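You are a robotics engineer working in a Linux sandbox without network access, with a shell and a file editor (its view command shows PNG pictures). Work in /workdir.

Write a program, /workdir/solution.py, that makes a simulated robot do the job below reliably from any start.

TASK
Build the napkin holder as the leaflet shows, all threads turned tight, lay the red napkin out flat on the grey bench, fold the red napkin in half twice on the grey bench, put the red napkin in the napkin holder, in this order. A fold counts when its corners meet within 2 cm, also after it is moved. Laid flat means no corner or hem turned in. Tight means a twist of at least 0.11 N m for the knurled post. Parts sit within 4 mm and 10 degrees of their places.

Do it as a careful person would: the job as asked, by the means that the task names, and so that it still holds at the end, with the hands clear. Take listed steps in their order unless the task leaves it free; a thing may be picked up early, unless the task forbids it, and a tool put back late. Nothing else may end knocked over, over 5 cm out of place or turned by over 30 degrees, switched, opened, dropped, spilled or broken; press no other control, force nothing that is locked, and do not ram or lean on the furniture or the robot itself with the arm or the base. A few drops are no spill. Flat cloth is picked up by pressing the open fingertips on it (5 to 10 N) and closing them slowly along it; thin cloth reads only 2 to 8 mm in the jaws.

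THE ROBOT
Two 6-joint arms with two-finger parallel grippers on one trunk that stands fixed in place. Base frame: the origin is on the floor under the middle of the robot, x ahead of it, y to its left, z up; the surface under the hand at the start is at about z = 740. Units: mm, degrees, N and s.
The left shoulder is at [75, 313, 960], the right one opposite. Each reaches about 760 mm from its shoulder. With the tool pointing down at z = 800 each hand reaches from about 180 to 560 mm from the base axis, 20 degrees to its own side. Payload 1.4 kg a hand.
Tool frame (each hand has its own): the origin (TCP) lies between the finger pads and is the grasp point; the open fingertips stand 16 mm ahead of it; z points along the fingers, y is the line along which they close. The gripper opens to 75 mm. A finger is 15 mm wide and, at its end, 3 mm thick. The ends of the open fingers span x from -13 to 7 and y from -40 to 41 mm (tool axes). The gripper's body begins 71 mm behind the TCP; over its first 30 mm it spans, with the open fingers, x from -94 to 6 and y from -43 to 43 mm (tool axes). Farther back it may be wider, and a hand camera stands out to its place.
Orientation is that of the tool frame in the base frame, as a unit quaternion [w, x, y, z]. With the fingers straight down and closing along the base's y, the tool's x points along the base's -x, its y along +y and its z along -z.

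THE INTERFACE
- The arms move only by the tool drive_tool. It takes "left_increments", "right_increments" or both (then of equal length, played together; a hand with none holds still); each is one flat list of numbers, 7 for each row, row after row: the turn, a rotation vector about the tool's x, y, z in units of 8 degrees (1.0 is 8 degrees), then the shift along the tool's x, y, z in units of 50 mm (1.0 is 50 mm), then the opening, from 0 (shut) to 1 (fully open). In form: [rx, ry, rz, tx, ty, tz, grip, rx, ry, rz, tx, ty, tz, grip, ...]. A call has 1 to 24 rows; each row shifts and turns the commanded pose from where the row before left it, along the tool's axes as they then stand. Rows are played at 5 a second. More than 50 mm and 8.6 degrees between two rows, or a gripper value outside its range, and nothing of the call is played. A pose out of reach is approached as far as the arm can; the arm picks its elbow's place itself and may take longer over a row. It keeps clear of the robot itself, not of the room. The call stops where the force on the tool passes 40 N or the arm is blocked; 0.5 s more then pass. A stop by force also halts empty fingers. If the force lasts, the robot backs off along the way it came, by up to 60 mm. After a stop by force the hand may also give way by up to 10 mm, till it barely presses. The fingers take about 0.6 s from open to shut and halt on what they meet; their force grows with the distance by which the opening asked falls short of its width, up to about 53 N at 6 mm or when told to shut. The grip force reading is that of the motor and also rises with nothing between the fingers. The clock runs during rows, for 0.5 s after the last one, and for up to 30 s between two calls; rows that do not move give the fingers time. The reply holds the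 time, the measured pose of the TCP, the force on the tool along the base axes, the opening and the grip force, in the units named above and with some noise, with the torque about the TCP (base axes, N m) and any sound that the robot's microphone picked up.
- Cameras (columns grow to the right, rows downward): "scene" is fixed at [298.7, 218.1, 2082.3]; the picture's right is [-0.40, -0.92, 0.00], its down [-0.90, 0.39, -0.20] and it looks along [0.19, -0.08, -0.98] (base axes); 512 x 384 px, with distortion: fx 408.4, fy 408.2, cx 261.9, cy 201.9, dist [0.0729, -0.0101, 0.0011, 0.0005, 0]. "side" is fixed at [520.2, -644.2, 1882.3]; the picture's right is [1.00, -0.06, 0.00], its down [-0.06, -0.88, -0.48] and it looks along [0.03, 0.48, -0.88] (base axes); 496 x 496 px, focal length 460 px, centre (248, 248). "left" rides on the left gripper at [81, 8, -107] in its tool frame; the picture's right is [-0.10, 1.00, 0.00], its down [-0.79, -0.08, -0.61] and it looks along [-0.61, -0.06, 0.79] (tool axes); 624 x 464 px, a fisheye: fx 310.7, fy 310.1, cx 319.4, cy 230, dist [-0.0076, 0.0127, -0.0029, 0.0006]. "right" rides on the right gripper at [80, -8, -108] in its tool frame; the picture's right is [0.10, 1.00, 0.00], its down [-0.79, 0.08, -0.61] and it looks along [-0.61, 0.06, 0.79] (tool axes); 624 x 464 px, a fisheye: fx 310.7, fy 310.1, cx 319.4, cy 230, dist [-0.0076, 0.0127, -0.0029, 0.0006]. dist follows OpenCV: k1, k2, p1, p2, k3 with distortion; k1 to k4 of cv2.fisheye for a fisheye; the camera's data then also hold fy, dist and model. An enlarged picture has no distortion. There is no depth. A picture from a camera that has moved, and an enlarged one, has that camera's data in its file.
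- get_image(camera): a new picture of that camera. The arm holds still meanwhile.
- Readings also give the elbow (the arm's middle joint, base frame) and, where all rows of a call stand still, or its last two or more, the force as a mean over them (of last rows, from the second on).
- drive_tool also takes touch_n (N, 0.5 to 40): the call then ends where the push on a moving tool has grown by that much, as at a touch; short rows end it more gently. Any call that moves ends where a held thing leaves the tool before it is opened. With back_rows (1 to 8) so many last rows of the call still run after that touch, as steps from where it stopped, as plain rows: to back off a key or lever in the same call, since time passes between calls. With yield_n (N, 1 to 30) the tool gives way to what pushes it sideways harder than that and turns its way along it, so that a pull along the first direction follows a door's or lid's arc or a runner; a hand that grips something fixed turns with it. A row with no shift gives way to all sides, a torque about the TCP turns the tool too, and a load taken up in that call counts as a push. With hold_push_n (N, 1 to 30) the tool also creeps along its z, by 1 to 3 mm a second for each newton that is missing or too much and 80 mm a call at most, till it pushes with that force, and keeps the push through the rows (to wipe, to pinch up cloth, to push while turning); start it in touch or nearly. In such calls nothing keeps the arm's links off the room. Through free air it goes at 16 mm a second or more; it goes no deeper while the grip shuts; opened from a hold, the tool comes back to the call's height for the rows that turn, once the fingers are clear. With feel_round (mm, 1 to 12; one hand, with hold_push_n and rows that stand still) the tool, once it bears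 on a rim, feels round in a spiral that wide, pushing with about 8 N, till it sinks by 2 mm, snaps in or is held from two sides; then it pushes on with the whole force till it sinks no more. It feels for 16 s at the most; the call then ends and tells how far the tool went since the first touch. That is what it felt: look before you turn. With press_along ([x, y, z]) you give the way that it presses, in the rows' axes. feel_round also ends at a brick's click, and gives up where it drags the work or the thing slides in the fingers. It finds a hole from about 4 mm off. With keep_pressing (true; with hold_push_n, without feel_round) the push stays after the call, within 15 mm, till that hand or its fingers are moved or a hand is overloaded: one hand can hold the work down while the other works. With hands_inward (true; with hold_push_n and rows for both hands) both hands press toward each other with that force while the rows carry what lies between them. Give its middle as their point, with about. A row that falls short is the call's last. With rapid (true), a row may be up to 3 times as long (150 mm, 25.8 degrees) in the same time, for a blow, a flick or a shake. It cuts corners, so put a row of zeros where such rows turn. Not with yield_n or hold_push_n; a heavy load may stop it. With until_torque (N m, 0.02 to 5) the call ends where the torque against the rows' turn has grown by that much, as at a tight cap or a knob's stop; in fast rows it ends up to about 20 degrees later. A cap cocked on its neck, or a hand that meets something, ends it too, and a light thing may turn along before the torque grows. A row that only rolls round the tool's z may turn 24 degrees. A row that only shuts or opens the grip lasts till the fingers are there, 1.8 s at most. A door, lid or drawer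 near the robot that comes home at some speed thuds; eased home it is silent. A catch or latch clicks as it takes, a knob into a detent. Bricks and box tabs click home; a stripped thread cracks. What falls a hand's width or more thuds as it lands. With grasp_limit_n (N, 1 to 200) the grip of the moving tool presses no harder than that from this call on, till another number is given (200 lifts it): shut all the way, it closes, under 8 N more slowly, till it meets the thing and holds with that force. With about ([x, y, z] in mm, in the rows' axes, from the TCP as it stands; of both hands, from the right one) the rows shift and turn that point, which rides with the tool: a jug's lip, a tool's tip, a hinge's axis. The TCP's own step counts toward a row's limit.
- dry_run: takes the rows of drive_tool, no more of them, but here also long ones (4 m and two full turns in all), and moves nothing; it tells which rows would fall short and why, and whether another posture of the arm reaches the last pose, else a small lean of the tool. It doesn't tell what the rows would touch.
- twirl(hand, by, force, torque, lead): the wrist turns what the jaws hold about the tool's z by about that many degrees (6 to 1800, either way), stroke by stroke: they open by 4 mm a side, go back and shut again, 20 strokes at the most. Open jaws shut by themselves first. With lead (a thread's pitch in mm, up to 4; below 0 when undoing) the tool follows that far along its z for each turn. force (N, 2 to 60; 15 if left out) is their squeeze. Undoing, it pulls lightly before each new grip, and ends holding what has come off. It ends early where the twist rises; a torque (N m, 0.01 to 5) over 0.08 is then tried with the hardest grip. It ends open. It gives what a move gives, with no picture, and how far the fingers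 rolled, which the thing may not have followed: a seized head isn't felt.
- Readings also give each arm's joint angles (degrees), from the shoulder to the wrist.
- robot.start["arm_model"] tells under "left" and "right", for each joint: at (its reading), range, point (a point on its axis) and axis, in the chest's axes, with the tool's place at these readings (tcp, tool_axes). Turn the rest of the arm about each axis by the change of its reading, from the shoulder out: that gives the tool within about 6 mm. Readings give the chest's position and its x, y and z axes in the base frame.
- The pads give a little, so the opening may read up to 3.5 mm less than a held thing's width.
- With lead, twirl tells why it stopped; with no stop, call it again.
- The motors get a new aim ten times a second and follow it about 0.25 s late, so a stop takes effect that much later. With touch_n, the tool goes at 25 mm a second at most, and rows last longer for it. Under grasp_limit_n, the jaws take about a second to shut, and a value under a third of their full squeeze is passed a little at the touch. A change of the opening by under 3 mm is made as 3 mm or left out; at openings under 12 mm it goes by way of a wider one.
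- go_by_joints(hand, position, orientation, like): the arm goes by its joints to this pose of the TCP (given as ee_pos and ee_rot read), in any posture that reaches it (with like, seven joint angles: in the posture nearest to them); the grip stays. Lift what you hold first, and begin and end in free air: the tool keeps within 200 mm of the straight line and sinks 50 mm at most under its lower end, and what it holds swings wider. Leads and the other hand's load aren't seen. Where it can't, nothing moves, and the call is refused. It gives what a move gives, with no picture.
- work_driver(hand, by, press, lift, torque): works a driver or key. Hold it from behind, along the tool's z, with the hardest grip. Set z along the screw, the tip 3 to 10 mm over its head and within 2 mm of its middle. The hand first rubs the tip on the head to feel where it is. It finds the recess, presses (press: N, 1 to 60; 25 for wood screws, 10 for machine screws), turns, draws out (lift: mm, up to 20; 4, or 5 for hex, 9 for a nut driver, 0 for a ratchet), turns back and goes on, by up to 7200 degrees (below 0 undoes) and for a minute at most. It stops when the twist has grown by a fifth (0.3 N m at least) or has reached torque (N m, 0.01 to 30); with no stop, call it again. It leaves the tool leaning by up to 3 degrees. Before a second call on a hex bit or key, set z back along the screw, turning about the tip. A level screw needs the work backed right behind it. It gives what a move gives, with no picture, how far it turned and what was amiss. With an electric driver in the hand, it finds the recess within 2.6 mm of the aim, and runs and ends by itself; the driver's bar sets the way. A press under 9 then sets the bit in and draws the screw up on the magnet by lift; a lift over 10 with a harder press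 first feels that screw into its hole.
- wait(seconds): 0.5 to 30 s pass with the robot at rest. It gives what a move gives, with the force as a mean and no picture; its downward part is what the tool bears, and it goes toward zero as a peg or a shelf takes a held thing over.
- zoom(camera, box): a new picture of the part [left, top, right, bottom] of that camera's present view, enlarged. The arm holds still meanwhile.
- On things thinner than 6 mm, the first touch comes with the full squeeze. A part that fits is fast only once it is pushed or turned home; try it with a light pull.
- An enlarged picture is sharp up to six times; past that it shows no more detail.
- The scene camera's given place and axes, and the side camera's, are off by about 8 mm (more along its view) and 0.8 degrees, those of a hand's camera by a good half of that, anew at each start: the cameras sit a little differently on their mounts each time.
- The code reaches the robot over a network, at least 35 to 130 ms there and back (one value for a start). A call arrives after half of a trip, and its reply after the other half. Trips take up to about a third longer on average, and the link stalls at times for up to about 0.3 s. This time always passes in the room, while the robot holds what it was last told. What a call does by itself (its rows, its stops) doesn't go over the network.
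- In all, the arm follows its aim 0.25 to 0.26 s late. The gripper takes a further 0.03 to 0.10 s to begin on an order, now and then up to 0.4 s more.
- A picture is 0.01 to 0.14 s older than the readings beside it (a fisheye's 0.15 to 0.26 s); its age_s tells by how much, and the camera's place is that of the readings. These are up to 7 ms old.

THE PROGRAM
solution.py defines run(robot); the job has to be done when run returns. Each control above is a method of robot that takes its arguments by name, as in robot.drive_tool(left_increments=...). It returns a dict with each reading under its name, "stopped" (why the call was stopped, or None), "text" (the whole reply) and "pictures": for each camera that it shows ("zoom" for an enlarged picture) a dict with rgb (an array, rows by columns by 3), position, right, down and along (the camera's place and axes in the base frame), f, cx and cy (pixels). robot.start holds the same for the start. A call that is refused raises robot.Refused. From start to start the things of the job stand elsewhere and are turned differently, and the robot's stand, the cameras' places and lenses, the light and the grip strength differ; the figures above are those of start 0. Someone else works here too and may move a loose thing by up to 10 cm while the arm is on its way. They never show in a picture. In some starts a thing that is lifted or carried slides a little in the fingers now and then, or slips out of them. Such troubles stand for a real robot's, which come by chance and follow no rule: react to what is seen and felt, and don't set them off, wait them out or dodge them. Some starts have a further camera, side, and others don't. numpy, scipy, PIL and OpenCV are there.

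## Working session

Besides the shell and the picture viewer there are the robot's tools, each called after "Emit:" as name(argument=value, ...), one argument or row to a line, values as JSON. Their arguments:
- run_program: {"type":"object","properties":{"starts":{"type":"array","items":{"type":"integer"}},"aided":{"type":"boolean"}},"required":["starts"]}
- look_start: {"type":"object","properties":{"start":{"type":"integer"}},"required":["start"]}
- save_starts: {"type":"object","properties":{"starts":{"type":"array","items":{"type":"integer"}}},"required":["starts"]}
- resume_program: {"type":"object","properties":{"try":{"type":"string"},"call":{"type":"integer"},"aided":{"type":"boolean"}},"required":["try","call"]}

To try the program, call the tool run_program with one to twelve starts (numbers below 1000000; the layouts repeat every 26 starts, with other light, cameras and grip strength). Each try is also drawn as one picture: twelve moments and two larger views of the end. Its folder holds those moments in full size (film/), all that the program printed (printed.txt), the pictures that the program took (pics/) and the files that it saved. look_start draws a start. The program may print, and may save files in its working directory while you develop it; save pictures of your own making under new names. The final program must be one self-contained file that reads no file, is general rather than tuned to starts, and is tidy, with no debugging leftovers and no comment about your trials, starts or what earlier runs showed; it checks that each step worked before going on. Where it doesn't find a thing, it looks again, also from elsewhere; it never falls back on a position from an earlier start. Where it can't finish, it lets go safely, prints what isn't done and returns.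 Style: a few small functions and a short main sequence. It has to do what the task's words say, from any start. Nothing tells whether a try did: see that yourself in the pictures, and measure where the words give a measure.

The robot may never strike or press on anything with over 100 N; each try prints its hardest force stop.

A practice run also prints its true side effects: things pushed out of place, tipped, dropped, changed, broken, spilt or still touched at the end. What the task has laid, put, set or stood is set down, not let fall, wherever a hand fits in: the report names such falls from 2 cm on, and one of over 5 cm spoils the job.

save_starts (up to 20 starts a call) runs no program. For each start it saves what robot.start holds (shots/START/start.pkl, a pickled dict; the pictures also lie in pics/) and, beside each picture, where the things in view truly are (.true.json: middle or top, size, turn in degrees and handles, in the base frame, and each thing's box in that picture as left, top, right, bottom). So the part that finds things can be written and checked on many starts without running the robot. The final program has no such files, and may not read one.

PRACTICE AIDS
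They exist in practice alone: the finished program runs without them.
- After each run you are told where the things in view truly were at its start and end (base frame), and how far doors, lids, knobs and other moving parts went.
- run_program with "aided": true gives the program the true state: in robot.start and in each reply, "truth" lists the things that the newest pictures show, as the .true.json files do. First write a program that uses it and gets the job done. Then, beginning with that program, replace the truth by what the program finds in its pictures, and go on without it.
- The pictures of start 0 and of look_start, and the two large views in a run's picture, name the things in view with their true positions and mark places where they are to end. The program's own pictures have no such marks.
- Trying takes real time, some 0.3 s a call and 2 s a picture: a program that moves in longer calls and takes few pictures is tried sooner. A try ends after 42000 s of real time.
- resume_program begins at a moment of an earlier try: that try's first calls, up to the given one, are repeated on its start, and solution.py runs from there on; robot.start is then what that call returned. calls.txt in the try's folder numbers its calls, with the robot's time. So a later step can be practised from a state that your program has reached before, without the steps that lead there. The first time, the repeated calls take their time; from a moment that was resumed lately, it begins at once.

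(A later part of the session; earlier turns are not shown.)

```bash
cd /workdir && ls && wc -l src/*.py
```

```text
a.png
b.png
build.py
cache
ck.txt
dev
dog.sh
hot.sh
old
pics
py
runs
shots
solution.py
src
src_bak_0830
src_bak_1130
src_bak_1340
src_bak_2000
src_bak_2015
src_bak_2210
src_bak_lap
st.sh
start0
tests
   241 src/a_geometry.py
   161 src/a_vision.py
    65 src/a_zshapes.py
   207 src/b_robot.py
   207 src/c_plan.py
   205 src/d_survey.py
   331 src/e_parts.py
   668 src/f_assemble.py
   169 src/g_cloth.py
   410 src/h_handling.py
   402 src/i_napkin.py
  3066 total
```

```bash
cd /workdir && cat src/i_napkin.py
```

```text
# ---------------------------------------------------------------- spreading and folding the napkin

MEETING = 20.0  # corners that are nearer to each other meet
LAB = dict(aside=80)


def tip_pinches(cloth, tip, inward, neat):
    """The ways to pinch at a tip of the outline, for a ridge that has the cloth on its inward side."""
    pinches = []
    if tip.true > 0.4:
        hem, side = sorted(tip.ways, key=lambda way: way @ inward)
        place, skew = tip.place + (SIDE_INSET + 15 * (tip.angle > CURLED)) * hem + HEM_INSET * side, wrap(heading(side) - heading(inward))
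        pinches += [Pinch(place, turn(Z, by)[:2, :2] @ side, abs(by) / 2, skew) for by in (0, 12, -12)]
    spots = tip.place + box(range(-50, 51, 3), range(-50, 51, 3), (0,))[:, :2]
    for by in () if neat else (0, 30, -30, 60, -60, 90):
        closing = turn(Z, by)[:2, :2] @ inward
        depth = np.minimum(*(cloth.read(cloth.depth, spots + s * PINCH_OPENING / 2 * closing) for s in (1, -1)))
        misses = norm(spots - tip.place) + 50 * np.maximum(0, 10 - depth)
        pinches.append(Pinch(spots[misses.argmin()], closing, abs(by) / 8 + misses.min() / 4, exact=False))
    return sorted(pinches, key=lambda pinch: pinch.cost)


def hem_points(cloth, corner):
    """Places on the hems that run straight from a true corner, as far as the cloth lies flat there; given as tips."""
    for way, inward in (corner.ways, corner.ways[::-1]):
        place = corner.place + 50 * way
        for gone in range(75, 351, 25):
            last, place = place, cloth.edge(place + 25 * way, -inward)
            if norm(place - last) > 26.5 or cloth.squareness(norm(cloth.plan.points[..., :2] - last - 25 * inward) < 45, way) < 0.4:
                break
            way = unit(way + unit(place - last))
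            inward = square_to(way) * np.sign(square_to(way) @ inward)
            if gone >= 125:
                yield Tip(place, np.array([-way, inward]), 90, 0.41, 0.2)


def holds(room, cloth):
    """Pairs of tips by which to lift the napkin, with their promise of being neighbouring corners: likely ones, with the cloth to one side of them,
    on the near side, which hung lowest, and wide apart, though not by the whole length of a napkin that lies like a rope."""
    on_hems = [(tip, point) for tip in cloth.tips if tip.true > 0.4 for point in hem_points(cloth, tip)]
    for a, b in [*itertools.combinations(cloth.tips, 2), *on_hems]:
        span, across = norm(b.place - a.place), square_to(unit(b.place - a.place))
        if 120 < span < NAPKIN + 25:
            bulk, beyond = (cloth.centre - a.place) @ across, max(cloth.read(cloth.depth, np.linspace(a.place, b.place, 20)))
            far, width = max(a.place[0], b.place[0]) - cloth.outline[:, 0].min(), span - 1.5 * max(0, span - 100 - 600 * cloth.share)
            yield 150 * (a.likely + b.likely) + 0.7 * (width - beyond) + 0.4 * abs(bulk) - far / 4 + 10 * room.whims(()), a, b, across * np.sign(bulk)


def rough_drape(room, pinches, inward, corner_side, hand=None):
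    """Pull the napkin out away from the robot. If only the hand on one side holds a corner, the hem that trails from it is turned to where both reach it."""
    for side in dict.fromkeys((corner_side, 0)):
        middle = free_place(room, (280, NAPKIN + 50 - 70 * abs(side)), heading(room.bench[:, 0]) + 180 + 18 * side, (400, 30), 25 * abs(side))
        drape = Drape(room, pinches, inward, middle @ shift(-140, -15 * side), ROUGH_PULL, NAPKIN + 5).plan(hand)
        if drape.grips:
            break
    return drape


def plan_unfolding(room, cloth, folds):
    """Lift a folded napkin by the far corners of its top layer, with pinches too shallow for the layers below."""
    outward, aside = cloth.side(X[:2])[0], cloth.side(Y[:2])[0]
    pinches = [[Pinch(cloth.corner(outward + way) - 36 * outward - 20 * way, -outward, opening=36, press=10)] for way in (aside, -aside)]
    drape = rough_drape(room, pinches, -outward, round(folds.opened @ aside))
    return drape if drape.grips else None


def plan_spread(room, cloth, lays):
    """The most promising lift. Held by two true corners, the napkin is pulled toward the robot and should come to lie flat; if it nearly does
    after so many `lays`, that is done again. Else it is pulled away, which leaves the corners that hung lowest near at hand."""
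    toward = free_place(room, (NAPKIN, NAPKIN), heading(room.bench[:, 0]), (410, 20)) @ shift(HEM_INSET + (PINCH_OPENING - NAPKIN) / 2)
    best = (-np.inf, None)
    for promise, a, b, inward in sorted(holds(room, cloth), key=lambda hold: -hold[0])[:40]:
        span, side = norm(b.place - a.place), np.sign((a.place[1] - b.place[1]) * np.fix((a.likely - b.likely) / 0.15))
        fit = lays < 2 and cloth.share > 0.8 and span > NAPKIN - 20 if lays else min(a.true, b.true) > (0.42 if span > 280 else 0.75)
        for neat in (True, False)[not (fit and inward[0] > 0):]:
            if promise + 100 * neat - 15 > best[0]:
                pinches = [tip_pinches(cloth, tip, inward, neat and tip.true > 0.4) for tip in (a, b)]
                drape = Drape(room, pinches, inward, toward, HEM_PULL, NAPKIN + 5).plan() if neat else rough_drape(room, pinches, -inward * np.sign(inward[0]), side)
                print("   hold", a.place.round(), b.place.round(), round(a.true, 2), round(b.true, 2), round(promise), round(heading(inward)), neat, drape.cost)
                best = max(best, (promise + 100 * neat - drape.cost, drape), key=lambda choice: choice[0])
    for tip in sorted(cloth.tips, key=lambda tip: tip.angle - 100 * tip.true + 10 * room.whims(())):
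        for hand in room.rig.hands if best[1] is None else ():
            drape = rough_drape(room, [tip_pinches(cloth, tip, unit(cloth.centre - tip.place), False)], -X[:2], 0, hand)
            best = max(best, (-drape.cost, drape), key=lambda choice: choice[0])
    require(best[1], "no part of the napkin is within reach")
    return best[1]


def plan_smoothing(room, cloth, hem_first):
    """Pull two corners of a nearly flat napkin apart: the near ones if their hem is slack, or the ends of a diagonal that falls short."""
    frame = cloth.rectangle()[0]
    corners = np.array([cloth.corner(frame[:2, :2] @ signs) for signs in ((1, 1), (-1, -1), (1, -1), (-1, 1))])
    a, b = corners[corners[:, 0].argsort()[:2]]
    slides = []
    if hem_first and 300 < norm(b - a) and (cloth.bow(a, b) > 9 or norm(b - a) < NAPKIN - 14):
        inward = square_to(unit(b - a)) * np.sign(square_to(b - a)[0])
        spots = np.array([cloth.edge(spot, -inward) + 10 * inward for spot in (a + 22 * unit(b - a), b - 22 * unit(b - a))])
        slides.append(Slide(room, spots, widest=NAPKIN - 30))
    for a, b in sorted(corners.reshape(2, 2, 2), key=lambda ends: norm(ends[1] - ends[0])):
        if 440 < norm(b - a) < DIAGONAL - 8:
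            slides.append(Slide(room, np.array([a, b]) + np.outer((22, -22), unit(b - a)), widest=DIAGONAL - 40))
    return next((slide for slide in slides if slide.plan().grips), None)


def plan_ironing(room, tip):
    iron = min((Iron(room, tip).plan(hand) for hand in room.rig.hands), key=lambda iron: iron.cost)
    return iron if iron.grips else None


def is_flat(cloth, leeway=0.0):
    """Whether the napkin lies flat with no corner or hem turned in."""
    corners = np.array([tip.place for tip in cloth.tips if tip.true > 0.2 * 0.5 ** leeway and tip.angle < CURLED + leeway])
    return len(corners) == 4 and cloth.share > 0.95 - leeway / 300 and all(
        norm(b - a) > NAPKIN - 19 - leeway / 2 and cloth.bow(a, b) < 12 + leeway for a, b in zip(corners, np.roll(corners, 1, 0)))


def middle_pinches(cloth, across, insets):
    """Pinches on the napkin's middle line, just inside the edges that lie in a direction and against it."""
    across, middle, half = cloth.side(across)
    along, steps, pinches, stripes = square_to(across) * np.sign(square_to(across)[0]), np.arange(-225, 226), [], []
    for outward, inset in zip((across, -across), insets):
        edge = middle + half * outward
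        covered = cloth.read(cloth.mask, strip(edge, along, steps, np.arange(15, 45, 3)[:, None] * -outward)).mean(1)
        place = cloth.edge(edge + along * (covered @ steps) / covered.sum(), outward) - inset * outward
        pinches.append(place)
        stripes.append(stripe_wave(cloth.read(cloth.red, strip(place, along, steps[150:300], np.arange(8, 24, 2)[:, None] * -outward)), steps[150:300]))
    askew = wave_shift(stripes[0] / stripes[1]) / 2
    return [Pinch(place + by * along, along, even=True, tilt=0.0) for place, by in zip(pinches, (askew, -askew))]


def fold_drape(room, pinches, places, stretch):
    """Lift the napkin by its middle line, so that the halves hang side by side, and pull them out together near one of the places."""
    span = norm(pinches[0].place - pinches[1].place)
    for wanted in places:
        middle = free_place(room, (NAPKIN / 2, span + 55), heading(room.bench[:, 0]), wanted)
        drape = Drape(room, [[pinch] for pinch in pinches], middle[:2, 0], middle @ shift(PINCH_OPENING / 2 - NAPKIN / 4), FOLD_PULL, span + stretch).plan()
        if drape.grips:
            break
    return drape


def plan_first_fold(room, cloth):
    expect(cloth.share > 0.9, "the napkin does not lie flat")
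    return fold_drape(room, middle_pinches(cloth, Y[:2], (SIDE_INSET, SIDE_INSET)), ((390, 10), (450, 10)), 8)


class Folds:
    """How the folded napkin lies: `opened` points to the open edge of its first fold, and `inward` away from the crease of its last."""

    def __init__(self, flat, fold):
        self.flat, self.first, self.opened = flat, fold.start[:2, 0], fold.start[:2, 0]
        self.follow(fold)

    def follow(self, move):
        self.opened, self.inward = move.turned(self.opened), move.turned(move.start[:2, 0])

    def brim(self, cloth, way, aside=0.0):
        """How far lower layers stick out beyond the top layer's hem that lies in a direction."""
        was = turn(Z, heading(way) - heading(self.opened))[:2, :2] @ self.first
        return cloth.margin(way, aside) - FIRST_STRIPE - UNEVEN * np.sign(self.flat.margin(was) - self.flat.margin(-was))

    def check_first(self, cloth):
        print("   strip", cloth.rectangle()[1], np.array([self.brim(cloth, self.opened, aside) for aside in (150, 0, -150)] + [self.brim(cloth, s * square_to(self.opened), -62 * s) for s in (1, -1)]))
        expect(np.abs(cloth.rectangle()[1] - (NAPKIN / 2 + 5, NAPKIN)).max() < 14 and max(self.brim(cloth, self.opened, aside) for aside in (150, -150)) < MEETING - 2,
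               "the corners of the first fold do not meet")

    def gap(self, cloth):
        """About how far the corners of the twice folded napkin are apart. Those that are hidden show by the size and shape of the outline."""
        (inward, middle, length), (opened, _, width) = cloth.side(self.inward), cloth.side(self.opened)
        aside, fill = 62 * square_to(inward) @ opened, cloth.share * NAPKIN ** 2 / (4 * length * width)
        signs = [1.75 * abs(2 * length - 187), 1.5 * (2 * width - 188), 4 * (188 - 2 * width), 445 * (0.985 - fill), 2.1 * self.brim(cloth, inward, aside),
                 2.1 * self.brim(cloth, opened, -aside), 2 * norm(cloth.outline - middle - length * inward - width * opened).min()]
        print("   signs", np.round(signs))
        return max(signs)


def plan_tweak(room, cloth, folds):
    folds.check_first(cloth)
    opened, middle, half = cloth.side(folds.opened)
    places = [cloth.edge(middle - half * opened + aside * square_to(opened), -opened) + 45 * opened for aside in (LAB["aside"], -LAB["aside"])]
    return Tweak(room, [Pinch(place, opened, opening=34, press=9, tilt=0.5, drift=0.8) for place in places]).plan()


def second_drape(room, brim, closed):
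    pinches = brim._replace(opening=48, tilt=-0.6, brim=True, leans=(20, 27)), closed._replace(opening=48, tilt=-0.6)
    return fold_drape(room, pinches, ((400, 110), (390, 10), (450, 10)), 0)


def plan_turn(room, cloth, folds):
    """Turn the once folded napkin on the bench, so that both hands reach the middle of its long edges."""
    folds.check_first(cloth)
    opened, middle, _ = cloth.side(folds.opened)
    start, best = flat_pose(*middle, heading(opened), CLOTH_Z), (np.inf, None)
    x, y = np.clip((65, 85) + 15 * room.whims(2), (20, 55), (70, 130))
    rim = carry(start, box((-NAPKIN / 4, NAPKIN / 4), np.linspace(-NAPKIN / 2, NAPKIN / 2, 9), (0,)))
    for by, aside in itertools.product((-100, -112, 100, 112), (5, 35)):
        end = free_place(room, (NAPKIN / 2, NAPKIN), heading(-room.bench[:, 0]) + by, (400, aside), 45)
        fold = second_drape(room, *(Pinch(carry(end, (x, 0, 0))[:2], end[:2, 1]) for x in (NAPKIN / 4 - 6, 10 - NAPKIN / 4)))
        if fold.cost + 6 < best[0]:
            slide = Slide(room, carry(start, np.outer((1, -1), (np.sign(by) * x, y, 0)))[:, :2], end @ inv(start)).plan()
            brush = max(0, -min(bench_room(room, carry(stop @ inv(slide.start), rim), 80).min() for stop in slide.stops))
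            print("   turn", by, at(end), slide.cost, fold.cost, brush)
            best = min(best, (slide.cost / 2 + fold.cost + brush + 2 * room.whims(()), slide), key=lambda choice: choice[0])
    require(best[1], "the folded napkin cannot be turned")
    return best[1]


def plan_second_fold(room, cloth, folds):
    folds.check_first(cloth)
    return second_drape(room, *middle_pinches(cloth, folds.opened, (np.clip(folds.brim(cloth, folds.opened) - 2, 7.5, 9), 10)))


def crease_pinches(cloth, folds):
    """At both ends of the second fold."""
    (inward, middle, length), (opened, _, half), pinches = cloth.side(folds.inward), cloth.side(folds.opened), []
    for outward, inset in ((opened, 9), (-opened, 16)):
        corner = middle - length * inward + half * outward
        crease, edge = cloth.edge(corner - 25 * outward, -inward), cloth.edge(corner + 30 * inward, outward)
        pinches.append(Pinch(crease + ((edge - crease) @ outward - inset) * outward, -inward, opening=30, press=3))
    return pinches


def plan_relay(room, cloth, folds):
    """Lift the folded napkin by its second fold, and pull it out afresh on the bench."""
    pinches = crease_pinches(cloth, folds)
    for wanted in ((400, 60), (450, 10), (420, -100)):
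        middle = free_place(room, (NAPKIN / 2, norm(pinches[0].place - pinches[1].place) + 55), heading(room.bench[:, 0]), wanted)
        scoop = Scoop(room, [[pinch] for pinch in pinches], -pinches[0].closing, middle @ shift(12 - NAPKIN / 4), STOW_PULL).plan()
        if scoop.grips:
            break
    return scoop


def stow_scoop(room, pinches):
    """Lift the folded napkin by its second fold, and pull it out in the holder."""
    best = (np.inf, None)
    for yaw, by, back in itertools.product((0, 90, 180, 270), (0, 8, -8), (72, 62)):
        end = room.holder @ turn(Z, yaw + by) @ shift(-back, 0, HOLDER_TOP + 2)
        if end[0, 0] > 0.6:
            scoop = Scoop(room, [[pinch] for pinch in pinches], -pinches[0].closing, end, STOW_PULL).plan()
            best = min(best, (scoop.cost + abs(by) / 2 - back, scoop), key=lambda choice: choice[0])
    return best[1]


def central(room, holder):
    """From 0 to 3, how well both hands can lay the napkin in the holder at this pose."""
    x, y, yaw = *at(holder)[:2], (heading(holder[:3, 0]) + 62) % 90 - 45
    return np.clip(min(43 - abs(x - 468), y + 255 - 8 * room.mishaps, 2 * (25 - abs(yaw))) // 8 + 10, 0, 12) / 4


def plan_stow(room, cloth, folds):
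    """Where the hands do not both reach into the holder, that is first drawn nearer."""
    pinches = crease_pinches(cloth, folds)
    scoop = stow_scoop(room, pinches)
    if not scoop:
        move_holder(room, cloth, central)
        scoop = stow_scoop(room, pinches)
    require(scoop, "the hands cannot bring the napkin to the holder")
    return scoop


def move_holder(room, cloth, rating):
    """Drag the holder, keeping it clear of the napkin."""
    frame, size = cloth.rectangle()
    room.heap = [Block(frame, (*size / 2, 0), 30)]
    try:
        drag_holder(room, rating)
    finally:
        room.heap = []


# ---------------------------------------------------------------- the job

PATIENCE = 5000.0  # s of the robot's time, after which the napkin is not spread anew


def let_go_and_look(room):
    """After a mishap with the napkin: leave it, and see where the holder and the board stand."""
    let_go(room.rig, dict.fromkeys(room.rig.hands, PINCH_OPENING), 30)
    relocate_boards(room)


def make(room, what, plan, *ways):
    """Look at the napkin, plan a move, make it and return it; after a mishap, begin again with the look."""
    def step():
        cloth = find_napkin(room)
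        move = plan(room, cloth, *ways)
        move.play(cloth)
        return move
    return persist(room, what, step, lambda: let_go_and_look(room), 4)


def look(room):
    return persist(room, "find the napkin", lambda: find_napkin(room), lambda: let_go_and_look(room), 3)


def next_spreading(room, cloth, moves):
    """The move that is due after the moves so far, and its letter: r for a rough pull, h for one by a hem, s for a smoothing, i for an ironing."""
    lays, lately = moves.rpartition("r")[2].count("h"), moves[len(moves.rstrip("si")):]
    curls, irons, smoothings = [tip for tip in cloth.tips if tip.true > 0.4 and tip.angle > CURLED], lately.count("i"), lately.count("s")
    if curls and irons < 2 and cloth.share > 0.6 and (iron := plan_ironing(room, curls[-irons])):
        return iron, "i"
    if curls and cloth.share > 0.85:
        lays = 2
    elif (lays or cloth.share > 0.9) and cloth.share > (0.7, 0.7, 0.88, 0.93, 2)[smoothings] and not is_flat(cloth):
        if slide := plan_smoothing(room, cloth, smoothings in (0, 3)):
            return slide, "s"
    drape = plan_spread(room, cloth, lays)
    return drape, "h" if drape.pull is HEM_PULL else "r"


def spread(room, folds):
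    """Lift the napkin and pull it out, and smooth what is nearly flat, till it lies flat where it can be folded. Returns how it lies."""
    moves, drags = "", itertools.count()

    def step():
        nonlocal moves
        cloth = find_napkin(room)
        if is_flat(cloth, np.clip(2 * (moves.count("h") + moves.count("i") - 1), 0, 6)) and plan_first_fold(room, cloth).grips:
            return cloth
        expect(room.rig.reply["time"] < PATIENCE, "it has taken too long")
        if lane(room, room.holder) < LANE - 40 and not in_holder(room, cloth.outline).any() and next(drags) < 2:
            return move_holder(room, cloth, roomy)
        unfolding = folds and not moves and cloth.share < 0.55 and plan_unfolding(room, cloth, folds)
        move, letter = (unfolding, "r") if unfolding else next_spreading(room, cloth, moves)
        moves += letter
        move.play(cloth)
        room.mishaps //= 2
    return persist(room, "lay the napkin out flat", step, lambda: let_go_and_look(room), 12)


def bare_brim(room, folds):
    """Tweak the once folded napkin till its lower hem sticks out far enough to be pinched alone."""
    for tweaks in itertools.count():
        if folds.brim(look(room), folds.opened) > 5 - tweaks:
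            return
        expect(tweaks < 3, "the lower hem stays covered")
        make(room, "bare the lower hem", plan_tweak, folds)


def fold_again(room, folds):
    """Each move is planned from a look that checks the move before."""
    bare_brim(room, folds)
    folds.follow(make(room, "turn the napkin", plan_turn, folds))
    folds.follow(make(room, "fold the napkin again", plan_second_fold, folds))


def stow(room, folds):
    """Put the napkin in the holder if its corners meet. If they only nearly do, or have come apart in the holder, it is laid afresh on the bench."""
    scoops = itertools.count()

    def step():
        cloth = find_napkin(room)
        gap, inside = folds.gap(cloth), in_holder(room, cloth.centre)
        if gap < MEETING and in_holder(room, cloth.outline).all():
            return True
        expect(gap < MEETING + (50 if inside else max(0, 12 - 4 * next(scoops))), "the corners of the second fold do not meet")
        scoop = (plan_stow if gap < MEETING and not inside else plan_relay)(room, cloth, folds)
        scoop.play(cloth)
        folds.follow(scoop)
    persist(room, "put the napkin in the holder", step, lambda: let_go_and_look(room), 4)


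def serve_napkin(room):
    """A napkin that has come to lie badly is spread and folded afresh."""
    room.heap, room.rig.heard, folds = [], "", None
    for _ in range(20):
        try:
            folds = Folds(spread(room, folds), make(room, "fold the napkin", plan_first_fold))
            fold_again(room, folds)
            return stow(room, folds)
        except Failed as failure:
            expect(room.rig.reply["time"] < PATIENCE, failure)
            print(f"Beginning again with the napkin: {failure}.")
    raise Failed("the napkin does not come to lie folded in the holder")


def clear_hands(room):
    """Set down what the hands still hold, and move them out of the way."""
    for hand in room.rig.hands:
        with contextlib.suppress(Failed):
            if hand.part:
                put_down(room, hand)
        with contextlib.suppress(Failed):
            park(room, hand)


def run(robot):
    room, left = Room(robot), "building the holder, and laying out, folding and stowing the napkin"
    try:
        persist(room, "survey the bench", lambda: survey(room) or True, lambda: park(room, *room.rig.hands), 2)
        build_holder(room)
        left = "laying out, folding and stowing the napkin"
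        serve_napkin(room)
        left = "clicking a rail in again"
        expect(room.rig.heard.count("pop") <= room.rig.heard.count("snap"), "it was heard to come loose")
        print("Done: the folded napkin lies in the finished holder.")
    except (Failed, robot.Refused) as failure:
        print(f"Not done: {left} ({failure}).")
    clear_hands(room)
```

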